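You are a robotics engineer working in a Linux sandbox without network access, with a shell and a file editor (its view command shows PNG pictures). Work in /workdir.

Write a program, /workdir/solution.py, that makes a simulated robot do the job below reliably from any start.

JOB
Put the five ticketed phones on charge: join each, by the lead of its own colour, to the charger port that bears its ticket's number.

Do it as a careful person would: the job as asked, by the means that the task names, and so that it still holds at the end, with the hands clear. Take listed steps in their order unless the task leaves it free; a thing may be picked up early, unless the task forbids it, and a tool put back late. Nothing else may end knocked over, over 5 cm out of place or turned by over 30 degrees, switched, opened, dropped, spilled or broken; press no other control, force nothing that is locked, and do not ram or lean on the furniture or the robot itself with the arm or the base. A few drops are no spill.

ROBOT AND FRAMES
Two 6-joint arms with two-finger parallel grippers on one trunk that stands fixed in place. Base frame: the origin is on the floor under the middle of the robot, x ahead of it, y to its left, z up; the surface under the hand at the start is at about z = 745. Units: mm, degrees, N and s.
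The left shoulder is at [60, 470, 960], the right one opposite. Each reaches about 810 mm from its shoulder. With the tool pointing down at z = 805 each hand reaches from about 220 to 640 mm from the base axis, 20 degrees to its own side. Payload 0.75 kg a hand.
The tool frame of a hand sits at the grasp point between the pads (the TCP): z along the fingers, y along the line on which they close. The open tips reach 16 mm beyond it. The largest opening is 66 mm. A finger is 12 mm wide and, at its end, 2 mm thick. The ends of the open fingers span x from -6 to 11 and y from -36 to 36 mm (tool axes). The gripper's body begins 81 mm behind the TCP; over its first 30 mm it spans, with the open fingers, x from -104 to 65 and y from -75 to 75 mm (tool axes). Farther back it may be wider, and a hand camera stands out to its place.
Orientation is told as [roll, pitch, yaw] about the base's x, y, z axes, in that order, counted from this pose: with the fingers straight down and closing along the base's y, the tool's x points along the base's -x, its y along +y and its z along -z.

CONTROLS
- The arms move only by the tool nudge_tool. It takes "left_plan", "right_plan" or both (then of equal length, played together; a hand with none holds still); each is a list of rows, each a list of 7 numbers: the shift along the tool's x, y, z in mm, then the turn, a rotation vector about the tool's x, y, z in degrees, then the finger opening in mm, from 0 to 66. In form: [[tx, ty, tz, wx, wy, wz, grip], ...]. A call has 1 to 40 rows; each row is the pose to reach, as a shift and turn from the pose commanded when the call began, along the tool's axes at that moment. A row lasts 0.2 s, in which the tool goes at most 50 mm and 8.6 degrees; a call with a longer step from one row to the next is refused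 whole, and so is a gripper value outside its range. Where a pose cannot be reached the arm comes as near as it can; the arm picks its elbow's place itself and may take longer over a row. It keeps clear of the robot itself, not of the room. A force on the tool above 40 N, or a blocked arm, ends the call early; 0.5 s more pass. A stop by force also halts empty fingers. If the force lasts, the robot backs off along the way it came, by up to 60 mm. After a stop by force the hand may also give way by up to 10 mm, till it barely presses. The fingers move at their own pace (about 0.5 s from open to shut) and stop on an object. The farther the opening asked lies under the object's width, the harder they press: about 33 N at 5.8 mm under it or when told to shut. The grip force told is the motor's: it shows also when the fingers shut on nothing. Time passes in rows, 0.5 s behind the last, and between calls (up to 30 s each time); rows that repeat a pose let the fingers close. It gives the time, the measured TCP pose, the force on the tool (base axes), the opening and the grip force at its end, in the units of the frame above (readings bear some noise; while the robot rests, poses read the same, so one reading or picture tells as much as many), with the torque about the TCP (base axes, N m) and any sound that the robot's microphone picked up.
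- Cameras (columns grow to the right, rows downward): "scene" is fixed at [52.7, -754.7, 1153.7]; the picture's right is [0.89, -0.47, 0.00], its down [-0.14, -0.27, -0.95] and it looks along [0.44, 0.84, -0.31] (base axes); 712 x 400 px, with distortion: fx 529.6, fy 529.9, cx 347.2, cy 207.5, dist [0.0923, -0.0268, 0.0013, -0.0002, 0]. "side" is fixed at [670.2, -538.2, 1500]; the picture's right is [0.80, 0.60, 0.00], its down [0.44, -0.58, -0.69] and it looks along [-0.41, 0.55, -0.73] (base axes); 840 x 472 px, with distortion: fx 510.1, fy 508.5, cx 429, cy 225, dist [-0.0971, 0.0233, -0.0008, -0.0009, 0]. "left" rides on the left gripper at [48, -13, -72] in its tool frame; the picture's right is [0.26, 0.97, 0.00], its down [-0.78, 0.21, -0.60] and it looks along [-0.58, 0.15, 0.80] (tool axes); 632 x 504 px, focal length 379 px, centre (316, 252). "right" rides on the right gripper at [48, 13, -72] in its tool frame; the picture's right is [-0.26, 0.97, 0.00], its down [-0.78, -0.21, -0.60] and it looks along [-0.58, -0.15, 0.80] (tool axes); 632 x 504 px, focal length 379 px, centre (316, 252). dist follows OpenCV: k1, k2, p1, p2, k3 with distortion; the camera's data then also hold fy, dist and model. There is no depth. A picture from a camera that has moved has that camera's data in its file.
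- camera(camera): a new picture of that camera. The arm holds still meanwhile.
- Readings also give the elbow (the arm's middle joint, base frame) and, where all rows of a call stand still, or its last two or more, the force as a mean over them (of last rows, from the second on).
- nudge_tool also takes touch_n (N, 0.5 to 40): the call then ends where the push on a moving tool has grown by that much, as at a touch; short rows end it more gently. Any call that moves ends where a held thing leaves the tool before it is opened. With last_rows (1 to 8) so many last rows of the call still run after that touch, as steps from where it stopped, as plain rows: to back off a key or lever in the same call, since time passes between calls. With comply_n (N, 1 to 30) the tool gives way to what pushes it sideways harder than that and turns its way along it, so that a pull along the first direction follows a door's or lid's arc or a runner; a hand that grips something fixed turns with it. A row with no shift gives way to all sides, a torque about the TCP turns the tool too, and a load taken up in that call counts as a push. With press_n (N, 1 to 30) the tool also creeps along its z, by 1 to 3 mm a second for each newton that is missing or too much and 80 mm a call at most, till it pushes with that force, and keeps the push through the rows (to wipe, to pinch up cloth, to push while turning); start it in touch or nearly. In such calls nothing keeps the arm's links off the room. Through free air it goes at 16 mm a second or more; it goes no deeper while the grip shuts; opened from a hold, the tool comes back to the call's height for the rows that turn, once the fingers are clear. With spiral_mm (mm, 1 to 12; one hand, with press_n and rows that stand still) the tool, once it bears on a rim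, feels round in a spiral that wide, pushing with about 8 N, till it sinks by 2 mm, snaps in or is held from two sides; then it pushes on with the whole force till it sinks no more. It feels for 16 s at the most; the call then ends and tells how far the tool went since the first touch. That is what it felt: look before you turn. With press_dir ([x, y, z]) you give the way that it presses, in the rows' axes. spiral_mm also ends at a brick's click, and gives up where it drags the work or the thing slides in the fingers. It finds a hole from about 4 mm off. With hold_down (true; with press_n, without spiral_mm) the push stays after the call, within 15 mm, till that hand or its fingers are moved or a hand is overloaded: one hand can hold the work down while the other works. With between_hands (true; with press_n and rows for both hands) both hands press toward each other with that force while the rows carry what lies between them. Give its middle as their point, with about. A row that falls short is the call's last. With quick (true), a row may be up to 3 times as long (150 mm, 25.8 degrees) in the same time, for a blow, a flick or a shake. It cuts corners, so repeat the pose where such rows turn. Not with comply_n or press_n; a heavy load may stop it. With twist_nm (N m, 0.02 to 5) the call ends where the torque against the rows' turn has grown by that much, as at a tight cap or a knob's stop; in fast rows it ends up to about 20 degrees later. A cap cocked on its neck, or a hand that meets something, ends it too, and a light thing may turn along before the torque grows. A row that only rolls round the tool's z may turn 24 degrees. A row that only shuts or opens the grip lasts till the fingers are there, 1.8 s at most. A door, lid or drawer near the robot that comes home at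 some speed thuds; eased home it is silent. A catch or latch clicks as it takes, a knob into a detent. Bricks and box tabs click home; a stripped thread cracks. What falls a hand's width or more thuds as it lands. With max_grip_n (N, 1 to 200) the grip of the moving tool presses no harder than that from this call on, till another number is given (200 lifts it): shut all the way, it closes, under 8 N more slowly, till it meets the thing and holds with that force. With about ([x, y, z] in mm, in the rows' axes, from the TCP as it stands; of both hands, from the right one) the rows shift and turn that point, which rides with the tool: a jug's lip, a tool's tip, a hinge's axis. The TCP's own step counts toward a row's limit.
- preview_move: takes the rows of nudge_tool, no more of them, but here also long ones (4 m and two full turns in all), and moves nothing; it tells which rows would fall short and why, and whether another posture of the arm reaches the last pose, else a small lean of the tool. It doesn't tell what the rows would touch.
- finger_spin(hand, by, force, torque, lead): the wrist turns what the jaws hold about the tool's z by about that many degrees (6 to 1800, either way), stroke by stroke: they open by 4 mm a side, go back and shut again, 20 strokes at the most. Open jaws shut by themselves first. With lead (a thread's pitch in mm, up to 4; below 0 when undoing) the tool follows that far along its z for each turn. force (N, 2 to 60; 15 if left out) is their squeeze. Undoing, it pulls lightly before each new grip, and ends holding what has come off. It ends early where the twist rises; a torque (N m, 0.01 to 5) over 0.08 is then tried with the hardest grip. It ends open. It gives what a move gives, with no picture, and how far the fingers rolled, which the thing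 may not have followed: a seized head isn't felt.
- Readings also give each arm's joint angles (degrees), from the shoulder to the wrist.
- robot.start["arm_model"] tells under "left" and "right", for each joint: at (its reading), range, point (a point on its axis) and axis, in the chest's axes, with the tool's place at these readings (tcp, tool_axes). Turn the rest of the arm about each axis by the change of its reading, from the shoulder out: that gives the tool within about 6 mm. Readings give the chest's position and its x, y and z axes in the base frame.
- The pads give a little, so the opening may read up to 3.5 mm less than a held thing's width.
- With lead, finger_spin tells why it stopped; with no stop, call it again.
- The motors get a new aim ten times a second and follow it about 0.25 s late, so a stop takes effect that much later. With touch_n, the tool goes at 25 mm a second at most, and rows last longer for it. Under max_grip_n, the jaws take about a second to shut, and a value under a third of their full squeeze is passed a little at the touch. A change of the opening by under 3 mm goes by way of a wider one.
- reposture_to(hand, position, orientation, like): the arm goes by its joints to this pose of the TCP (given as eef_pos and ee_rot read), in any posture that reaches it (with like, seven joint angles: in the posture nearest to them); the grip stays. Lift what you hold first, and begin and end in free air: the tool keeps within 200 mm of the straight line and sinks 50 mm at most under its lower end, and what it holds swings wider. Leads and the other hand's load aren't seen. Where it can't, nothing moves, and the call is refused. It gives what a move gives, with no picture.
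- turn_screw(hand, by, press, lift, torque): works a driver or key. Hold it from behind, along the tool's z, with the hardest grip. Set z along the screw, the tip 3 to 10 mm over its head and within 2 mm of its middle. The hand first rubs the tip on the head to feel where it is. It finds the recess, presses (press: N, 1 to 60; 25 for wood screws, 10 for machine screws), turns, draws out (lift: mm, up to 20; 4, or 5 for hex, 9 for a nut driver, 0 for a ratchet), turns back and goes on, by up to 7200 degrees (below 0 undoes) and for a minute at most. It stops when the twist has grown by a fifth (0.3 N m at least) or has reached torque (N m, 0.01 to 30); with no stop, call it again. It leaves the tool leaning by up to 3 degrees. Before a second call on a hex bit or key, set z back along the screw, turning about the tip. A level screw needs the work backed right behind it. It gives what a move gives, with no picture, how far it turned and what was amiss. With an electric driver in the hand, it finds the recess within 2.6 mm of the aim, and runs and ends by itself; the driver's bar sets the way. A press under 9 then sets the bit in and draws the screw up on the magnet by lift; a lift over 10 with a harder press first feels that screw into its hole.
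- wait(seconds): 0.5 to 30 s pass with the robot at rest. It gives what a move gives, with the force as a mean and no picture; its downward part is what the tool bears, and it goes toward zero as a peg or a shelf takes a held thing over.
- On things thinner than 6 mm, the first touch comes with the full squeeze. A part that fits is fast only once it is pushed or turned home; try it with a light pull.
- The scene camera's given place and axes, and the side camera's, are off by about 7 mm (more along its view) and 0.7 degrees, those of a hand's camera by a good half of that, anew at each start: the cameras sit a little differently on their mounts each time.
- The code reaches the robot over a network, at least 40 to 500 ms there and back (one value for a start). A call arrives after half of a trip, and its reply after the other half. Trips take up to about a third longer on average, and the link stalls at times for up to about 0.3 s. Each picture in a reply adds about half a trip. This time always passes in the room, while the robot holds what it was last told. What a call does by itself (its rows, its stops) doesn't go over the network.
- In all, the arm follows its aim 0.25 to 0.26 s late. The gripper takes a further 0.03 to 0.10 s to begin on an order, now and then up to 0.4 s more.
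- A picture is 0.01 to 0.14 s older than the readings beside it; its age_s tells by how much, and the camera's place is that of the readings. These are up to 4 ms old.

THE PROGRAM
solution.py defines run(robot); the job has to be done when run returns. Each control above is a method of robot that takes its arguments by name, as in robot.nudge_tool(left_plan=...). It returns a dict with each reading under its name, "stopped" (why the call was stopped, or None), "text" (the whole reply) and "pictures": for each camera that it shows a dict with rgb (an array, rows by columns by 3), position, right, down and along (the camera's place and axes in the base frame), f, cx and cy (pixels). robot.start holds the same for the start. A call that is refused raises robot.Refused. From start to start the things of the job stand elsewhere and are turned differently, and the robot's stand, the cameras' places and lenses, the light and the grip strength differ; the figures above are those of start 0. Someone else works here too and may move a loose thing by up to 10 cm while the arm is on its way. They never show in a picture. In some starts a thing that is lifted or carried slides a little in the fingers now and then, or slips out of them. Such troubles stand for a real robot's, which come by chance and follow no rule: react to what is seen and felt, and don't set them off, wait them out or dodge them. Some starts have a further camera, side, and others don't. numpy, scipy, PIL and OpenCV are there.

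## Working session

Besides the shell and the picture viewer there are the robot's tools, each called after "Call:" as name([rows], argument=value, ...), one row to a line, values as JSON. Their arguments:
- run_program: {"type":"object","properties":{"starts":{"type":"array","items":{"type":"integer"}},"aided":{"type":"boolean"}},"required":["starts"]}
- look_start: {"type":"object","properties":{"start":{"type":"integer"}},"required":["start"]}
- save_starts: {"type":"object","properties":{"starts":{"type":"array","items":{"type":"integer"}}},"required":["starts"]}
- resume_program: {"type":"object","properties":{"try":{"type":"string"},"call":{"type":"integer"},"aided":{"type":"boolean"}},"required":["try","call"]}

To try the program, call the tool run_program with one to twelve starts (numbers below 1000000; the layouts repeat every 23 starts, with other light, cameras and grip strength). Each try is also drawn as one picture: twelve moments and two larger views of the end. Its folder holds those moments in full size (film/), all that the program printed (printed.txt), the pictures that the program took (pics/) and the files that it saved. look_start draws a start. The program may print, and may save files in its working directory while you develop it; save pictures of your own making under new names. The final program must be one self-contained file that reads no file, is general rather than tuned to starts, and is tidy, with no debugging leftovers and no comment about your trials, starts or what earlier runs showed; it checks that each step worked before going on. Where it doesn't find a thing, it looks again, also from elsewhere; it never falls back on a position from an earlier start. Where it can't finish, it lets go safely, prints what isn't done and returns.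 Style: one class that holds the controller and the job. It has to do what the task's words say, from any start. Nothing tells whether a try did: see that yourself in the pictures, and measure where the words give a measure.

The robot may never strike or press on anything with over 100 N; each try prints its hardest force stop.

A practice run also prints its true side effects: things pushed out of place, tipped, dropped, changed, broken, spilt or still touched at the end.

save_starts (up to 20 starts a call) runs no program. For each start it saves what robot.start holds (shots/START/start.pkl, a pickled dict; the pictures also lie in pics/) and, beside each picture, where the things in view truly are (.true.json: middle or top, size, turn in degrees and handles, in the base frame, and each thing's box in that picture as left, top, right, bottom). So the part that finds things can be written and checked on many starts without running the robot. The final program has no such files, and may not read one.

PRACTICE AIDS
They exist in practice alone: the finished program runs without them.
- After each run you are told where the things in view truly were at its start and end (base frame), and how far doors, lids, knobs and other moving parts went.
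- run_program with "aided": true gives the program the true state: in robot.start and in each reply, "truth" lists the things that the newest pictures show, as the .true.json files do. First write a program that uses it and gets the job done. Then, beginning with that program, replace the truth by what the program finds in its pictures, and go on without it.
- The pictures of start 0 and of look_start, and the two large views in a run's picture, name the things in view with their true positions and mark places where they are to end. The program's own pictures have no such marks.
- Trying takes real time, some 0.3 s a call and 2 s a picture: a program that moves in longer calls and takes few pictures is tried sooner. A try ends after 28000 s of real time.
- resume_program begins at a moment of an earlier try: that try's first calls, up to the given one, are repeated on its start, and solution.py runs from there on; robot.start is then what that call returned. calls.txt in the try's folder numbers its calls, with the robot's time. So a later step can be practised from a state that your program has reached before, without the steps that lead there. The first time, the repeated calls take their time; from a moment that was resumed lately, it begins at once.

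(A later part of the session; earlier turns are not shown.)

```bash
cd /workdir && ls && wc -l src/*.py dev.py x1.py off.py tools.py && cat src/a_head.py
```

```text
__pycache__
ba0.py
ba1.py
ba2.py
base.py
bl0.py
col0.py
dev.py
err0.py
fing0.py
fit0.py
fr0.py
fr1.py
fr2.py
fr3.py
k0.py
kin.py
mk.sh
off.py
pics
runs
shots
solution.py
src
start0
t1.py
t2.py
t3.py
t4.py
t5.py
t6.py
tmp
tools.py
vis.py
x1.py
x2.py
  265 src/a_head.py
  177 src/b_arm.py
  155 src/c_sight.py
  128 src/d_things.py
   49 src/e_job.py
   40 dev.py
   33 x1.py
   40 off.py
   22 tools.py
  909 total
"""Joins each ticketed phone, by the lead of its colour, to the charger port of its number.

Lengths are in mm. Places are told in the rack's frame: its origin lies on the table under the
middle of the charger's front, x points into the ports, y to the left and z up. A plug's frame
lies where its nose leaves its body, with x along the nose. Poses are 4 x 4 matrices.
"""
import itertools
from types import SimpleNamespace

import cv2
import numpy as np
from scipy.optimize import linear_sum_assignment
from scipy.spatial.transform import Rotation

DEG = np.pi / 180

# The rack: five phone bays beside a charger with five ports.
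BAYS = (-310, -220, -130, 130, 220)
PORTS = (-62, -31, 0, 31, 62)
HOLE_HEIGHT = 40.0
CHARGER = ((1, -80, 0), (108, 80, 67))

# The plugs: the body's length, width and height, and the nose's.
PLUGS = {
    "large": SimpleNamespace(body=(25.7, 16.9, 8.6), nose=(9.0, 12.0, 4.5)),
    "small": SimpleNamespace(body=(23.8, 12.1, 7.7), nose=(6.3, 8.3, 2.5)),
}
PLUG_ROUNDING = 1.2
SLEEVE = 3.3
GRAZING = 0.12  # a face seen at a flatter angle mirrors the room and loses its colour

# The arms: the joints that move, and the band of command that friction swallows in each.
JOINTS = [0, 1, 3, 4, 5, 6]
PLAY_MIDDLE = np.array([0.0, -1.05, -0.45, -0.2, 0.0, 0.1]) * DEG
PLAY_WIDTH = np.array([0.62, 1.35, 1.0, 0.4, 0.28, 0.6]) * DEG
SMALLEST_STEP = np.array([0.02, 0.02, 0.025, 0.15, 0.1, 0.2]) * DEG
FINGERTIP = np.array([[9.3, 0, 16.4], [-0.4, 0, 16.4]])
FINGER_HULL = np.r_[FINGERTIP, FINGERTIP + (0, 2, 0), [[22.7, 30.5, -50], [-28.2, 7.6, -60]]]

# What is estimated for each arm, and how far each part may lie off at first.
OFFSETS, MOUNT, RACK, SLACK = slice(0, 6), slice(6, 12), slice(12, 16), slice(16, 22)
SLACK_SPREAD = np.array([0.25 * DEG] * 3 + [0.8] * 3)
FIRST_SPREAD = np.r_[[2.5 * DEG] * 6, [0.3 * DEG] * 3, [3.5] * 3, 25, 90, 5, 1.5 * DEG, SLACK_SPREAD]

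# Picture channels in which edges are sought, and the classes of a picture's pixels.
LOW, HIGH, WARMTH, CHROMA, TINT = range(5)
DARK, GREY, WOOD, PAINT, OTHER = range(5)

# The map of the table has one cell per mm; a cell holds the number of a lead or one of these.
MAP_CORNER, MAP_SHAPE = np.array([-430, -600]), (428, 1120)
FREE, UNSEEN = 5, 6

# The hand leans back by this much from the plug's nose while it plugs in.
LEAN = -33.0


def frame(turn=(0, 0, 0), shift=(0, 0, 0)):
    """The pose of a rotation vector (radians) and a shift."""
    pose = np.eye(4)
    pose[:3, :3] = cv2.Rodrigues(np.array(turn, float))[0]
    pose[:3, 3] = shift
    return pose


def twist(pose):
    """A pose's rotation vector and shift, in one row."""
    return np.r_[Rotation.from_matrix(pose[:3, :3]).as_rotvec(), pose[:3, 3]]


def nudged(pose, change):
    return pose @ frame(change[:3], change[3:])


def shifted(pose, shift):
    return frame(shift=shift) @ pose


def inverse(pose):
    return np.linalg.inv(pose)


def carry(pose, points):
    return np.asarray(points, float) @ pose[:3, :3].T + pose[:3, 3]


def hand_pose(place, roll=0.0, pitch=0.0, yaw=0.0):
    """A tool pose, with the angles (degrees) counted from the fingers pointing straight down."""
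    pose = frame(shift=place)
    pose[:3, :3] = Rotation.from_euler("xyz", [roll, pitch, yaw], degrees=True).as_matrix() * [-1, 1, -1]
    return pose


def heading(pose):
    return np.arctan2(pose[1, 0], pose[0, 0])


def unit(vectors):
    return vectors / (np.linalg.norm(vectors, axis=-1, keepdims=True) + 1e-9)


def project(view, camera, points):
    local = (points - camera[:3, 3]) @ camera[:3, :3]
    return local[..., :2] / np.maximum(local[..., 2:], 1.0) * view.focal + view.centre


def sample(image, pixels, outside=0):
    """The image's values at a two-dimensional array of pixels."""
    way = cv2.INTER_NEAREST if image.dtype == np.uint8 else cv2.INTER_LINEAR
    return cv2.remap(image, np.clip(pixels, -9, 9999).astype(np.float32), None, way, borderValue=outside)


def blocked(eye, points, low, high):
    """Which points a box hides from the eye."""
    rays = points - eye
    rays[np.abs(rays) < 1e-6] = 1e-6
    near, far = (np.array(low) - eye) / rays, (np.array(high) - eye) / rays
    enter, leave = np.minimum(near, far).max(1), np.maximum(near, far).min(1)
    return (enter < leave) & (enter < 0.999) & (leave > 0)


def slope(function, at, steps):
    """A function's value and its derivatives."""
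    value = function(at)
    return value, np.array([(function(at + step) - value) / step.sum() for step in np.diag(steps)]).T


def edges_of(segments):
    """Points along straight edges.

    A segment is: its two ends, the side on which the channel's value is higher, the normal of the
    face that must be in sight, the channel, the number of points and the radius of its rounding.
    """
    rows = []
    for start, end, higher, face, channel, count, radius in segments:
        start, span = np.array(start, float), np.subtract(end, start)
        rows += [(start + span * (k + 0.5) / count, unit(span), higher, face, channel, radius) for k in range(count)]
    names = ("point", "tangent", "higher", "face", "channel", "radius")
    return SimpleNamespace(**{name: np.array(column) for name, column in zip(names, zip(*rows))})


def rack_edges(eye, taken):
    """The rack's sharp edges as seen from the eye, without the holes in which a plug sits."""
    front, up, segments = (-1, 0, 0), (0, 0, 1), []

    def rectangle(middle, first, second, face, sign, channel, counts):
        middle, first, second = np.array([middle, first, second], float)
        for (along, across), count in zip(((first, second), (second, first)), counts):
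            for side in (middle - across, middle + across):
                higher = sign * unit(side - middle)
                segments.append((side - 0.7 * along, side + 0.7 * along, higher, face, channel, count, 0))

    for y in set(PORTS) - taken:
        rectangle((0, y, HOLE_HEIGHT), (0, 6.74, 0), (0, 0, 2.94), front, 1, LOW, (4, 2))
    for y in set(BAYS) - taken:
        rectangle((0, y, HOLE_HEIGHT), (0, 4.64, 0), (0, 0, 1.64), front, 1, HIGH, (4, 2))
    for y in BAYS:
        rectangle((41.4, y, 47), (0, 21.22, 0), (23.33, 0, 0), up, -1, LOW, (5, 5))
    for y, side in itertools.product(BAYS, (-1, 1)):
        segments.append(((4.16, y + side * 10, 36.97), (4.16, y + side * 30, 36.97), (1, 0, 1), front, CHROMA, 4, 2.9))
        if y + side * 90 in BAYS:
            gap = y + side * 42.32
            segments.append(((4.54, gap, 17), (4.54, gap, 31), (0, -side, 0), front, HIGH, 3, 0))
    for side in (-1, 1):
        if eye[1] * side < 78:
            y = side * 79.93
            segments.append(((3.2, y, 19), (3.2, y, 45), (0, -side, 0), front, LOW, 5, 3.1))
            segments.append(((10, y, 66.85), (100, y, 66.85), (0, -side, 0), up, LOW, 6, 3.1))
    segments.append(((3.06, -76, 15.7), (3.06, 76, 15.7), (1, 0, 1), front, LOW, 16, 3.1))
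    segments.append(((106.9, -76, 66.85), (106.9, 76, 66.85), (-1, 0, -1), up, LOW, 8, 3.1))
    segments.append(((0.67, -350, 0.48), (0.67, 260, 0.48), (1, 0, 1), front, WARMTH, 60, 0))
    edges = edges_of(segments)
    edges.shown = (np.sum(unit(eye - edges.point) * edges.face, 1) > 0.15) & ~blocked(eye, edges.point, *CHARGER)
    return edges


def rack_patches():
    """Points on the rack's faces, and the class of colour that each shows."""
    patches = []
    for y in BAYS:
        patches += [(x, y + side, 47, PAINT) for x in (8, 75, 95) for side in (-25, 0, 25)]
        patches += [(x, y + side, 47, PAINT) for x in (22, 40, 58) for side in (-29, 29)]
        patches += [(x, y + side, 47, GREY) for x in (22, 40, 58) for side in (-17, 17)]
        for z, kind in ((40, PAINT), (27, WOOD), (15, WOOD)):
            patches += [(0, y + side, z, kind) for side in (-25, -12, 12, 25)]
    for y in np.linspace(-77, 77, 11):
        patches += [(1, y, 18, GREY), (1, y, 29, GREY), (100, y, 68, GREY), (45, y, 68, GREY)]
    for y in PORTS:
        patches += [(0, y + side, 40, DARK if abs(side) < 5 else GREY) for side in (-11, -4, 0, 4, 11)]
    for y in np.linspace(-340, 250, 40):
        patches += [(-1, y, 5, WOOD), (-7, y, 0, GREY)]
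    patches = np.array(patches)
    return patches[:, :3], patches[:, 3].astype(int)


def finger_edges(width):
    """The outline of the open fingers, in the tool's frame."""
    segments = []
    for side in (-1, 1):
        for start, end, higher, count in (((7.8, 0.03, 16.49), (1.2, -0.1, 16.2), (0, -1, 0.3), 8),
                                          ((-2.72, 0.54, 10), (-17.28, 4.59, -30), (-1, -1, 0), 16),
                                          ((10.15, 3.89, 12), (15.05, 14.35, -12.3), (1, 0.3, 0.8), 16)):
            start, end = np.add([start, end], (0, width / 2, 0)) * (1, side, 1)
            segments.append((start, end, np.multiply(higher, (1, side, 1)), (0, 0, 0), HIGH, count, 0))
    edges = edges_of(segments)
    edges.shown = np.ones(len(edges.point), bool)
    return edges


def plug_edges(eye, size, in_hand=None):
    """The outline of a plug's coloured body as seen from the eye, in the plug's frame."""
    length, nose = size.body[0], np.array(size.nose)
    middle, half = np.array([-length / 2, 0, 0]), np.array(size.body) / 2 - PLUG_ROUNDING
    segments = []
    for along, first, second in ((0, 1, 2), (1, 2, 0), (2, 0, 1)):
        span = np.eye(3)[along] * half[along]
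        for signs in itertools.product((-1, 1), repeat=2):
            out = np.zeros(3)
            out[[first, second]] = signs
            corner = middle + out * half
            facing = unit(eye - corner) * out - GRAZING
            if facing[first] * facing[second] < 0:
                segments.append((corner - span, corner + span, -out, out, TINT, int(half[along] * 1.2), PLUG_ROUNDING))
    edges = edges_of(segments)
    rim = edges.point + unit(edges.face) * PLUG_ROUNDING
    edges.shown = ~blocked(eye, rim, nose * (0, -0.55, -0.55), nose * (1, 0.55, 0.55))
    beyond = rim + unit(rim - eye) * 30
    edges.shown &= ~blocked(eye, beyond, (-length - 30, -SLEEVE, -SLEEVE), (-length, SLEEVE, SLEEVE))
    if in_hand is not None:
        for side in (-1, 1):
            inner, outer = side * (size.body[1] / 2 + 0.1), side * 30
            edges.shown &= ~blocked(carry(in_hand, eye), carry(in_hand, rim), (-6, inner, -60), (12, outer, 17))
    return edges


def plug_stencil(size):
    """Points just inside and outside a lying plug, their outward directions, and weights for its colour there."""
    half_length, half_width = size.body[0] / 2, size.body[1] / 2
    along, across = np.linspace(2 - half_length, half_length - 2, 7), np.linspace(2 - half_width, half_width - 2, 4)
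    groups = (([(x, side * (half_width - 1.8), 0, side) for x in along for side in (-1, 1)], 0.2),
              ([(side * (half_length - 1.8), y, side, 0) for y in across for side in (-1, 1)], 0.12),
              ([(x, 0, 0, 0) for x in along], 0.1),
              ([(x, side * (half_width + 1.8), 0, side) for x in along for side in (-1, 1)], -0.2),
              ([(half_length + x, y, 1, 0) for x in (1.8, 4, 7) for y in (-3, -1, 1, 3)], -0.18),
              ([(-half_length - x, side * 5.5, -1, 0) for x in (2, 5) for side in (-1, 1)], -0.08),
              ([(-half_length - x, 0, -1, 0) for x in (2, 4, 7, 10)], 0.12))
    rows = np.array([(*row, weight / len(group)) for group, weight in groups for row in group])
    return rows[:, :2], rows[:, 2:4], rows[:, 4]


def cells(points):
    """Points on the table as pixels of its map."""
    return (np.asarray(points)[..., :2] - MAP_CORNER)[..., ::-1]


def middle_of(plug_pose):
    return carry(plug_pose, (-12, 0, 0))


def grip_on(size, lean, behind=12.5):
    """The tool's pose in a plug's frame, with the pads that far behind the nose and the tips just off the table."""
    pose = hand_pose((0, 0, 0), pitch=lean)
    pose[2, 3] = 0.6 - size.body[2] / 2 - carry(pose, FINGERTIP)[:, 2].min()
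    pad = carry(pose, (4, 0, 0))
    pose[0, 3] = -behind - pad[0] - pose[0, 2] * (1.5 - pad[2]) / pose[2, 2]
    return pose
```

```bash
cd /workdir && cat src/b_arm.py
```

```text
class ChargingJob:
    """The controller of both arms, their sight, and the job."""

    def __init__(self, robot):
        self.robot = robot
        self.arms = [self.new_arm("left", 1), self.new_arm("right", -1)]
        self.random = np.random.default_rng(0)
        self.leads, self.views = [], []
        self.table = np.full(MAP_SHAPE, UNSEEN, np.uint8)
        self.taken = set()

    # ------------------------------------------------------------------ the arms

    def new_arm(self, name, side):
        start = self.robot.start
        model, chest = start["arm_model"][name], frame(shift=start["chest position"])
        chest[:3, :3] = Rotation.from_matrix(np.transpose(start["chest axes"])).as_matrix()
        home = frame(shift=model["tcp"])
        home[:3, :3] = Rotation.from_matrix(np.transpose(model["tool_axes"])).as_matrix()
        state = np.zeros(len(FIRST_SPREAD))
        state[RACK] = 525, 80, 745, 0
        arm = SimpleNamespace(
            name=name, side=side, home=chest @ home, rest=np.array(model["at"])[JOINTS] * DEG,
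            axes=unit(np.array(model["axis"])[JOINTS]) @ chest[:3, :3].T,
            pivots=carry(chest, np.array(model["point"])[JOINTS]), limits=np.array(model["range"])[JOINTS].T * DEG,
            state=state, covariance=np.diag(FIRST_SPREAD ** 2), white=None, held=None, grip=66.0, parked=False,
            play=np.zeros(6), play_width=PLAY_WIDTH.copy())
        arm.mount = inverse(arm.home) @ self.camera_reading(start["pictures"][name])
        arm.joints = arm.last_seen = arm.rest
        self.take_readings(arm, start)
        return arm

    @staticmethod
    def camera_reading(picture):
        pose = frame(shift=picture["position"])
        pose[:3, :3] = Rotation.from_matrix(np.transpose([picture[k] for k in ("right", "down", "along")])).as_matrix()
        return pose

    @staticmethod
    def forward(arm, joints):
        """The tool's pose in the base frame, and how it turns and shifts with each joint."""
        pose, axes, pivots = np.eye(4), [], []
        for axis, pivot, angle in zip(arm.axes, arm.pivots, joints - arm.rest):
            axes.append(pose[:3, :3] @ axis)
            pivots.append(carry(pose, pivot))
            turn = frame(axis * angle)
            turn[:3, 3] = pivot - turn[:3, :3] @ pivot
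            pose = pose @ turn
        pose = pose @ arm.home
        return pose, np.c_[axes, np.cross(axes, pose[:3, 3] - pivots)].T

    def backward(self, arm, goal, joints):
        """The joint angles near the given ones that put the tool at a pose in the base frame, and the miss."""
        weights = np.array([200, 200, 200, 1, 1, 1])
        for _ in range(40):
            pose, jacobian = self.forward(arm, joints)
            miss = np.r_[twist(goal @ inverse(pose))[:3], goal[:3, 3] - pose[:3, 3]] * weights
            if np.abs(miss).max() < 0.01:
                break
            jacobian = jacobian * weights[:, None]
            step = np.linalg.solve(jacobian.T @ jacobian + 20 * np.eye(6), jacobian.T @ miss)
            joints = joints + step / max(1, np.abs(step).max() / 0.3)
        return joints, np.linalg.norm(miss)

    def take_readings(self, arm, reply):
        reading = hand_pose(reply[arm.name + "_eef_pos"], *reply[arm.name + "_ee_rot"])
        arm.joints = self.backward(arm, reading, np.array(reply[arm.name + "_joint angles"])[JOINTS] * DEG)[0]
        arm.width = reply[arm.name + "_gripper_width"]
        arm.force = np.array(reply[arm.name + "_wrist_force"])

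    def tool(self, arm, state=None):
        """Where the tool truly is."""
        state = arm.state if state is None else state
        rack = frame((0, 0, state[RACK][3]), state[RACK][:3])
        return nudged(inverse(rack) @ self.forward(arm, arm.joints + state[OFFSETS])[0], state[SLACK])

    def mount(self, arm, state=None):
        """Where the camera truly sits on the tool."""
        return nudged(arm.mount, (arm.state if state is None else state)[MOUNT])

    def camera(self, arm, state=None):
        return self.tool(arm, state) @ self.mount(arm, state)

    def joints_for(self, arm, pose, near):
        """The joint readings at which the tool truly has a pose, or None if it is out of reach."""
        rack, offsets = frame((0, 0, arm.state[RACK][3]), arm.state[RACK][:3]), arm.state[OFFSETS]
        goal = rack @ pose @ inverse(nudged(np.eye(4), arm.state[SLACK]))
        joints, miss = self.backward(arm, goal, near + offsets)
        joints = joints - offsets
        inside = np.all((joints > arm.limits[0] + 1.5 * DEG) & (joints < arm.limits[1] - 1.5 * DEG))
        return joints if miss < 0.5 and inside else None

    def route(self, arm, goals, stride, start=None):
        """Joint readings along straight lines through the goals, or None if they leave the arm's reach."""
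        here, joints = start or (self.tool(arm), arm.joints)
        path = []
        for goal in goals:
            change = twist(inverse(here) @ goal)
            count = int(max(np.linalg.norm(change[3:]) / stride, np.linalg.norm(change[:3]) / (6 * DEG))) + 1
            for part in np.arange(1, count + 1) / count:
                joints = self.joints_for(arm, nudged(here, change * part), joints)
                if joints is None:
                    return None
                path.append(joints)
            here = goal
        return path

    def move(self, arm, *goals, stride=30.0, grip=None, **options):
        """Takes the tool along straight lines through the goals, and eases it to a halt."""
        path = self.route(arm, goals, stride)
        if path is None:
            raise RuntimeError(f"the {arm.name} hand cannot reach that far")
        if grip is not None:
            arm.grip = float(grip)
        path.insert(0, arm.joints)
        while np.abs(path[-1] - path[-2])[:3].max() > 0.5 * DEG:
            path.insert(-1, 0.45 * path[-2] + 0.55 * path[-1])
        for piece in np.array_split(path[1:], len(path) // 30 + 1):
            reply = self.follow(arm, piece, options)
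            if reply["stopped"]:
                break
        return reply

    def follow(self, arm, path, options):
        """Runs through joint readings; each joint is sent beyond its aim by what its friction swallows."""
        before, play_before = arm.joints, arm.play
        commands, reached, play, way = [before + PLAY_MIDDLE + play_before], before, play_before, np.zeros(6)
        for aim in path:
            moving = np.abs(aim - reached) > SMALLEST_STEP
            way = np.where(moving, np.sign(aim - reached), way)
            reached, play = np.where(moving, aim, reached), np.where(moving, way * arm.play_width / 2, play)
            commands.append(reached + PLAY_MIDDLE + play)
        poses = [self.forward(arm, command)[0] for command in commands]
        rows = []
        for last, pose in zip(poses, poses[1:]):
            change = twist(inverse(last) @ pose)
            count = int(max(np.linalg.norm(change[3:]) / 49, np.linalg.norm(change[:3]) / (8.4 * DEG))) + 1
            for part in np.arange(1, count + 1) / count:
                row = twist(inverse(poses[0]) @ nudged(last, change * part))
                rows.append([*row[3:].tolist(), *(row[:3] / DEG).tolist(), arm.grip])
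        reply = self.nudge(arm, (rows + rows[-1:])[-40:], **options)
        if reply["stopped"]:
            arm.play = -PLAY_MIDDLE.clip(-arm.play_width / 2, arm.play_width / 2)
            return reply
        short, went = (reached - arm.joints) * way, (arm.joints - before) * way
        stuck = (way != 0) & (went < 0.3 * np.abs(reached - before)) & (np.abs(path - before).max(0) < 0.5 * DEG)
        turned_round = (way * play_before < 0) & (np.abs(path - before).max(0) < 1.5 * DEG)
        growth = np.where(stuck, 0.15 * PLAY_WIDTH, np.where(turned_round, 0.7 * short, 0))
        arm.play_width = np.clip(arm.play_width + growth, 0.6 * PLAY_WIDTH, 1.6 * PLAY_WIDTH)
        arm.play = np.where(way != 0, way * (arm.play_width / 2 - stuck * growth), play)
        return reply

    def settle(self, arm, goal, point, tolerance):
        """Trims the tool's pose till a point that rides with it is where the goal would have it."""
        for _ in range(7):
            here = self.tool(arm)
            miss = carry(goal, point) - carry(here, point)
            if np.linalg.norm(twist(inverse(here) @ goal)[:3]) > 1.3 * DEG or np.linalg.norm(miss) > 8:
                self.move(arm, goal, stride=6)
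            elif np.all(np.abs(miss) < tolerance):
                return True
            else:
                shift = slope(lambda state: carry(self.tool(arm, state), point), arm.state, FIRST_SPREAD * 1e-3)[1]
                self.follow(arm, np.array([arm.joints + np.r_[np.linalg.solve(shift[:, :3], miss), 0, 0, 0]]), {})
        return False

    def nudge(self, arm, rows, **options):
        reply = self.robot.nudge_tool(**{arm.name + "_plan": rows}, **options)
        for each in self.arms:
            self.take_readings(each, reply)
        return reply

    def set_grip(self, arm, width, **options):
        arm.grip = float(width)
        return self.nudge(arm, [[0, 0, 0, 0, 0, 0, arm.grip]] * 2, **options)
```

```bash
cd /workdir && cat src/c_sight.py
```

```text
    # ------------------------------------------------------------------ sight

    def new_view(self, arm, picture):
        """A picture with the table's grey made white, split into channels and classes of colour."""
        rgb = cv2.GaussianBlur(np.asarray(picture["rgb"], np.float32), (0, 0), 0.7)
        if arm.white is None:
            high, low = rgb.max(2), rgb.min(2)
            arm.white = np.median(rgb[(high > 70) & (high < 240) & (low > 0.78 * high)], 0)
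        rgb /= arm.white
        hue, saturation, high = cv2.split(cv2.cvtColor(rgb, cv2.COLOR_RGB2HSV))
        chroma = saturation * high
        classes = np.full(hue.shape, OTHER, np.uint8)
        classes[(saturation < 0.15) & (high > 0.55)] = GREY
        classes[(np.abs(hue - 30) < 8) & (saturation > 0.25) & (saturation < 0.62) & (high > 0.25)] = WOOD
        brownish = (hue > 13) & (hue < 60) & ((hue < 38) | (saturation < 0.5))
        classes[(saturation > 0.3) & (high > 0.3) & ~brownish] = PAINT
        classes[(high < 0.5) & (chroma < 0.09)] = DARK
        view = SimpleNamespace(focal=picture["f"], centre=np.array([picture["cx"], picture["cy"]]), hue=hue,
                               channels=[high - chroma, high, (rgb[..., 0] - rgb[..., 2]) * 1.5, chroma, None],
                               classes=classes, size=np.array(hue.shape[::-1]))
        view.covered = self.finger_mask(arm, view)
        return view

    def finger_mask(self, arm, view):
        """The pixels that the hand itself, or the plug in it, takes up."""
        hulls = [(FINGER_HULL + (0, arm.width / 2, 0)) * (1, side, 1) for side in (-1, 1)]
        if arm.held:
            length, width, height = arm.held.size.body
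            corners = itertools.product((-length - 40, arm.held.size.nose[0]), (-width / 2, width / 2), (-height / 2, height / 2))
            hulls.append(carry(arm.held.in_hand, list(corners)))
        hulls = [np.int32(project(view, self.mount(arm), hull)) for hull in hulls]
        mask = cv2.morphologyEx(np.uint8(view.classes == DARK), cv2.MORPH_OPEN, np.ones((25, 25)))
        mask[:max(hull[0, 1] for hull in hulls[:2]) + 15] = 0
        for hull in hulls:
            cv2.fillConvexPoly(mask, cv2.convexHull(hull), 1)
        return cv2.dilate(mask, np.ones((7, 7)))

    def look(self, arm):
        """Takes a picture, and corrects the arm's estimate by what it shows of the rack."""
        picture = self.robot.camera(camera=arm.name)["pictures"][arm.name]
        arm.joints = self.backward(arm, self.camera_reading(picture) @ inverse(arm.mount), arm.joints)[0]
        view = self.new_view(arm, picture)
        self.age_estimate(arm)
        view.rack_points = self.sight_rack(arm, view)
        view.camera = self.camera(arm)
        if self.leads and not arm.held:
            self.chart(view)
        return view

    def age_estimate(self, arm):
        """The slack of the joints is the less known, the farther they have moved."""
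        kept = np.ones(len(arm.state))
        kept[SLACK] = 0.97 * np.exp(-np.linalg.norm(arm.joints - arm.last_seen) / (70 * DEG))
        arm.state, arm.last_seen = arm.state * kept, arm.joints
        arm.covariance = arm.covariance * np.outer(kept, kept) + np.diag((1 - kept ** 2) * FIRST_SPREAD ** 2)

    @staticmethod
    def match_edges(view, camera, edges, reach, masked=True):
        """Seeks each edge point across its edge; gives the points, where they were found and the edges' normals."""
        outward = unit(np.cross(edges.tangent, edges.point - camera[:3, 3]))
        outward *= -np.sign(np.sum(outward * edges.higher, 1, keepdims=True))
        points = edges.point + outward * edges.radius[:, None]
        pixels = project(view, camera, points)
        normals = unit(project(view, camera, points + edges.tangent) - pixels)[:, ::-1] * (-1, 1)
        normals *= np.sign(np.sum((pixels - project(view, camera, points + outward)) * normals, 1, keepdims=True))
        shown = edges.shown & np.all((pixels > 4) & (pixels < view.size - 5), 1)
        shown &= (points - camera[:3, 3]) @ camera[:3, 2] > 20
        offsets = np.arange(-reach - 1.5, reach + 1.6, 0.5)
        lines = pixels[:, None] + offsets[:, None] * normals[:, None]
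        profiles = np.zeros(lines.shape[:2])
        for channel in set(edges.channel):
            profiles[edges.channel == channel] = sample(view.channels[channel], lines[edges.channel == channel])
        rise, offsets = profiles[:, 4:] - profiles[:, :-4], offsets[3:-3]
        best = np.argmax(rise[:, 1:-1] * (1 - 0.4 * (offsets / reach) ** 2), 1)
        left, peak, right = (rise[np.arange(len(rise)), best + k] for k in range(3))
        fraction = np.clip(0.5 * (left - right) / np.minimum(left - 2 * peak + right, -1e-6), -1, 1)
        hits = pixels + (offsets[best] + 0.5 * fraction)[:, None] * normals
        if masked:
            shown &= ~sample(view.covered, hits[:, None] + np.array([[-3], [0], [3]]) * normals[:, None]).any(1)
        found = shown & (peak > 0.07) & (peak >= np.maximum(left, right))
        return points[found], hits[found], normals[found], shown.sum()

    def fit_edges(self, view, camera_at, edges_from, prior, covariance, guess, reaches, masked=True):
        """Finds the parameters at which a model's edges lie on those of the picture."""
        information, spread = np.linalg.inv(covariance), np.sqrt(np.diag(covariance))
        result = SimpleNamespace(value=prior, covariance=covariance, agreeing=0, share=0.0)
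        for reach in reaches:
            camera = camera_at(guess)
            points, hits, normals, shown = self.match_edges(view, camera, edges_from(camera[:3, 3]), reach, masked)
            if len(points) < 8:
                return result
            for _ in range(2):
                misses, jacobian = slope(lambda value: np.sum((project(view, camera_at(value), points) - hits) * normals, 1),
                                         guess, spread * 1e-3)
                scale = 0.5 * reach
                weighted = jacobian.T / (1 + (misses / scale) ** 2) ** 2 / scale ** 2
                system = weighted @ jacobian + information
                guess = guess - np.linalg.solve(system, weighted @ misses + information @ (guess - prior))
        agreeing = np.sum(np.abs(misses) < 1.2)
        return SimpleNamespace(value=guess, covariance=np.linalg.inv(system), agreeing=agreeing, share=agreeing / shown)

    def sight_fingers(self, arm):
        """Finds where the camera sits on the hand, from the outline of the open fingers."""
        view = self.new_view(arm, self.robot.start["pictures"][arm.name])
        view.channels[HIGH] = np.minimum(view.channels[HIGH], 1.0)
        edges, smooth = finger_edges(arm.width), cv2.GaussianBlur(np.minimum(view.channels[HIGH], 0.6), (0, 0), 2)
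        shifts = np.array(list(itertools.product(range(-14, 15), range(-14, 15), range(-12, 13, 3))), float)
        points = edges.point - (shifts @ arm.mount[:3, :3].T)[:, None]
        across = unit(np.cross(edges.tangent, edges.point - arm.mount[:3, 3]))
        across *= np.sign(np.sum(across * edges.higher, 1, keepdims=True))
        contrast = sum(side * sample(smooth, project(view, arm.mount, points + side * across), 0.4) for side in (-1, 1))
        guess = arm.state.copy()
        guess[MOUNT][3:] = shifts[contrast.sum(1).argmax()]
        fit = self.fit_edges(view, lambda state: self.mount(arm, state), lambda eye: edges,
                             arm.state, arm.covariance, guess, (8, 5, 3, 2, 1.5), masked=False)
        if fit.share > 0.4:
            arm.state, arm.covariance = fit.value, fit.covariance
        return fit

    def sight_rack(self, arm, view):
        """Corrects the estimate by the rack's edges; gives the number of edge points that agree with it."""
        camera = self.camera(arm)
        _, jacobian = slope(lambda state: twist(inverse(camera) @ self.camera(arm, state)), arm.state, FIRST_SPREAD * 1e-3)
        doubt = jacobian @ arm.covariance @ jacobian.T
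        distance = np.hypot(camera[0, 3], camera[2, 3] - HOLE_HEIGHT)
        blur = view.focal * np.sqrt(np.trace(doubt[:3, :3]) + np.trace(doubt[3:, 3:]) / distance ** 2)
        guess, needed = arm.state, 12
        if blur > 15:
            guess = guess + arm.covariance @ jacobian.T @ np.linalg.solve(doubt, self.seek_rack(view, camera, doubt))
            needed = 80
        reaches = [reach for reach in (10, 7, 4, 3, 2, 2) if reach < max(4 * blur, 5)]
        fit = self.fit_edges(view, lambda state: self.camera(arm, state), lambda eye: rack_edges(eye, self.taken),
                             arm.state, arm.covariance, guess, reaches)
        if fit.agreeing < needed or fit.share < 0.45:
            return 0
        arm.state, arm.covariance = fit.value, fit.covariance
        return fit.agreeing

    def seek_rack(self, view, camera, doubt):
        """The change of the camera's pose at which the rack's colours best match the picture."""
        points, kinds = rack_patches()
        local = carry(inverse(camera), points)
        scores = [cv2.GaussianBlur(np.float32((view.classes == kind) * 2.0 - 0.7) * (1 - view.covered), (0, 0), 2)
                  for kind in range(OTHER)]
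        changes = self.random.multivariate_normal(np.zeros(6), doubt, 12000)
        for scatter in (0.3, 0.2, 0.12, 0.07, 0.04, 0.02, 0):
            seen = (local - changes[:, None, 3:]) @ Rotation.from_rotvec(changes[:, :3]).as_matrix()
            pixels = project(view, np.eye(4), seen)
            score = sum(sample(image, pixels[:, kinds == kind]).sum(1) for kind, image in enumerate(scores))
            score -= np.sum(changes @ np.linalg.inv(doubt) * changes, 1)
            best = changes[np.argsort(-score)[:60]]
            spread = np.cov(best.T) * 0.2 + np.diag([0.05] * 3 + [20] * 3) ** 2 * scatter ** 2
            changes = np.r_[best, best.repeat(40, 0) + self.random.multivariate_normal(np.zeros(6), spread, 2400)]
        return best[0]
```

```bash
cd /workdir && cat src/d_things.py src/e_job.py
```

```text
    # ------------------------------------------------------------------ tickets and plugs

    @staticmethod
    def patch(view, middle, half, shape):
        """The pixels of a level rectangle, or None if the picture does not show all of it."""
        x, y = np.meshgrid(*(np.linspace(h, -h, count) for h, count in zip(half, shape)), indexing="ij")
        pixels = project(view, view.camera, np.dstack([x, y, 0 * x]) + middle)
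        hidden = sample(view.covered, pixels, 1).any()
        return None if hidden or blocked(view.camera[:3, 3], np.array([middle], float), *CHARGER)[0] else pixels

    def read_tickets(self, views):
        """Pairs each phone with the port whose label looks like its ticket's number; False if one is not seen well."""
        def clearest(middle, half, shape):
            seen = [(view, self.patch(view, middle, half, shape)) for view in views if view.rack_points]
            seen = [(view, pixels) for view, pixels in seen if pixels is not None]
            return max(seen, key=lambda pair: np.prod(np.ptp(pair[1], axis=(0, 1))), default=None)

        tickets = [clearest((35.5, y, 47), (16, 12), (33, 25)) for y in BAYS]
        labels = [clearest((17.7, y, 70), (16.6, 13.1), (39, 31)) for y in PORTS]
        cases = [clearest((9, y, 47), (4, 15), (5, 15)) for y in BAYS]
        if any(seen is None for seen in tickets + labels + cases):
            return False
        tickets, labels = ([sample(view.channels[HIGH], pixels) for view, pixels in seen] for seen in (tickets, labels))
        likeness = np.array([[cv2.matchTemplate(label, ticket, cv2.TM_CCOEFF_NORMED).max() for label in labels]
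                             for ticket in tickets])
        bays, ports = linear_sum_assignment(-likeness)
        if likeness[bays, ports].min() < 0.7:
            return False
        for number, (port, (view, pixels)) in enumerate(zip(ports, cases)):
            hues = sample(view.hue, np.round(pixels)) * DEG
            lead = SimpleNamespace(number=number, hue=np.arctan2(np.median(np.sin(hues)), np.median(np.cos(hues))))
            lead.plugs = [SimpleNamespace(lead=lead, size=PLUGS[kind], kind=kind, hole=hole, pose=None, tries=0)
                          for kind, hole in (("large", PORTS[port]), ("small", BAYS[number]))]
            self.leads.append(lead)
        return True

    @staticmethod
    def tint(view, lead):
        """How strongly each pixel shows a lead's colour."""
        away = view.hue * np.float32(DEG) - np.float32(lead.hue)
        colour = view.channels[CHROMA] * (np.cos(away) - 2 * np.abs(np.sin(away)))
        return np.maximum(colour, 0) * 2 / (view.channels[HIGH] + 0.2)

    def chart(self, view):
        """Draws what a picture shows of the table into the map."""
        labels = np.full(view.hue.shape, FREE, np.uint8)
        for lead in self.leads:
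            labels[self.tint(view, lead) > 0.45] = lead.number
        labels[view.covered > 0] = UNSEEN
        points = np.dstack([*(np.indices(MAP_SHAPE) + MAP_CORNER[:, None, None]), np.full(MAP_SHAPE, 4.0)])
        view.table = sample(labels, project(view, view.camera, points), UNSEEN)
        rays = points - view.camera[:3, 3]
        distance = np.linalg.norm(rays, axis=2)
        view.table[(distance > 450) | (-rays[..., 2] < 0.42 * distance) | (rays @ view.camera[:3, 2] < 20)] = UNSEEN
        self.table = np.where(view.table == UNSEEN, self.table, view.table)
        view.plugs = {}
        self.views = [view] + self.views[:15]

    def plugs_in(self, view, lead):
        """The plugs of a lead that lie on the table in a picture: their kind, pose and how sure it is."""
        if lead.number in view.plugs:
            return view.plugs[lead.number]
        found = view.plugs[lead.number] = []
        evidence = np.float32(view.table == lead.number) - np.float32(view.table == FREE)
        bulk = cv2.GaussianBlur(np.maximum(evidence, 0), (0, 0), 4.5) - cv2.blur(np.maximum(evidence, 0), (61, 61))
        evidence = cv2.GaussianBlur(evidence, (0, 0), 0.8)
        view.channels[TINT] = self.tint(view, lead)
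        for _ in range(6):
            cell = np.unravel_index(bulk.argmax(), MAP_SHAPE)
            if bulk[cell] < 0.36:
                break
            best = max((self.fit_lying_plug(view, evidence, cell + MAP_CORNER, kind) for kind in PLUGS),
                       key=lambda fit: fit.quality)
            cv2.circle(bulk, np.int32(cell[::-1]), 11, 0, -1)
            if best.quality > 0.6:
                cv2.line(bulk, *np.int32(cells(carry(best.pose, [(-3, 0, 0), (-24, 0, 0)]))), 0, 18)
                found.append(best)
        found.sort(key=lambda fit: -fit.quality)
        found[:] = [fit for rank, fit in enumerate(found)
                    if all(np.linalg.norm(middle_of(fit.pose) - middle_of(other.pose)) > 12 for other in found[:rank])]
        return found

    def fit_lying_plug(self, view, evidence, near, kind):
        size = PLUGS[kind]
        points, outward, weights = plug_stencil(size)
        ray = np.r_[near, 4] - view.camera[:3, 3]
        smear = ray[:2] / ray[2] * (size.body[2] / 2 - 0.5)
        shifts = np.array(list(itertools.product(np.arange(-12, 12.1, 1.5), repeat=2))) + near
        turns = np.arange(0, 360, 7.5) * DEG
        turnings = np.array([frame((0, 0, turn))[:2, :2].T for turn in turns])
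        turned = points @ turnings + np.sign(outward @ turnings @ smear)[..., None] * smear
        scores = sample(evidence, cells(turned[:, None] + shifts[:, None]).reshape(-1, len(points), 2)) @ weights
        turn, shift = divmod(scores.argmax(), len(shifts))
        guess = frame((0, 0, turns[turn]), (*shifts[shift], size.body[2] / 2)) @ frame(shift=(size.body[0] / 2, 0, 0))
        if scores.max() < 0.45:
            return SimpleNamespace(kind=kind, pose=guess, quality=0)
        scale = view.focal / np.linalg.norm(ray)
        reaches = np.maximum(np.array([3, 2, 1.2, 0.8, 0.6]) * scale, 2)
        fit = self.fit_edges(view, lambda change: inverse(nudged(guess, change)) @ view.camera,
                             lambda eye: plug_edges(eye, size), np.zeros(6),
                             np.diag([3 * DEG, 3 * DEG, 10 * DEG, 4, 4, 1.5]) ** 2, np.zeros(6), reaches)
        return SimpleNamespace(kind=kind, pose=nudged(guess, fit.value), quality=(scores.max() + fit.share) / 2,
                               share=fit.share, score=scores.max(), agreeing=fit.agreeing)

    def sight_held_plug(self, arm, view):
        """Finds how the plug sits between the fingers; False if it is not seen there."""
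        plug, best = arm.held, None
        view.channels[TINT] = self.tint(view, plug.lead)
        middle = frame(shift=(-12, 0, 0))
        spread = np.array([2 * DEG, 12 * DEG, 2 * DEG, 5, 0.4, 4])

        def placed(change):
            return nudged(plug.in_hand @ middle, change) @ inverse(middle)

        for pitch, along, up in itertools.product((0, -15, 15, -35, 35), (0, -5, 5), (0, -3, 3)):
            guess = np.array([0, pitch * DEG, 0, along, 0, up])
            fit = self.fit_edges(view, lambda change: inverse(placed(change)) @ self.mount(arm),
                                 lambda eye: plug_edges(eye, plug.size, placed(guess)), np.zeros(6),
                                 np.diag(spread ** 2), guess, (12, 8, 5, 3, 2), masked=False)
            if best is None or fit.agreeing > best.agreeing:
                best = fit
            if best.share > 0.8:
                break
        if best.share < 0.5:
            return False
        plug.in_hand, plug.fit = placed(best.value), best
        return True

    # ------------------------------------------------------------------ getting about

    def from_base(self, arm, place, **angles):
        return hand_pose(np.subtract(place, arm.state[RACK][:3]), **angles)

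    def reachable(self, arm, *poses):
        ready = self.from_base(arm, (360, 220 * arm.side, 900))
        return self.route(arm, poses, 150, (ready, self.joints_for(arm, ready, arm.rest))) is not None

    def travel(self, arm, goal, height=100.0, **options):
        """Goes up, across and down to a pose, with the other hand out of the way."""
        self.park(self.arms[arm is self.arms[0]])
        arm.parked = False
        here = self.tool(arm)
        ways = [shifted(pose, (0, 0, height - pose[2, 3])) for pose in (here, goal) if pose[2, 3] < height]
        return self.move(arm, *ways, goal, **options)

    def park(self, arm):
        if not arm.parked:
            here = self.tool(arm)
            raised = shifted(here, (-15, 0, max(0, 100 - here[2, 3])))
            self.move(arm, raised, self.from_base(arm, (320, 370 * arm.side, 960)), stride=40)
            arm.parked = True

    def survey(self):
        views = []
        for arm in self.arms:
            self.sight_fingers(arm)
        for arm in self.arms:
            for place, angles in (((400, 130, 960), dict(pitch=-25)), ((380, 20, 930), dict(pitch=-10)),
                                  ((400, 260, 930), dict(pitch=-15))):
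                self.travel(arm, self.from_base(arm, np.multiply(place, (1, arm.side, 1)), **angles))
                views.append(self.look(arm))
            for y in ((0, 175, 260) if arm.side > 0 else (-175, -290, -360)):
                goal = hand_pose((-150, y, 150), pitch=-5)
                if self.reachable(arm, goal):
                    self.travel(arm, goal)
                    views.append(self.look(arm))
        ok = self.read_tickets(views)
        for view in views:
            self.chart(view)
        return ok

    def last_sight(self, plug):
        for view in self.views:
            for fit in self.plugs_in(view, plug.lead):
                if fit.kind == plug.kind:
                    return fit.pose
```

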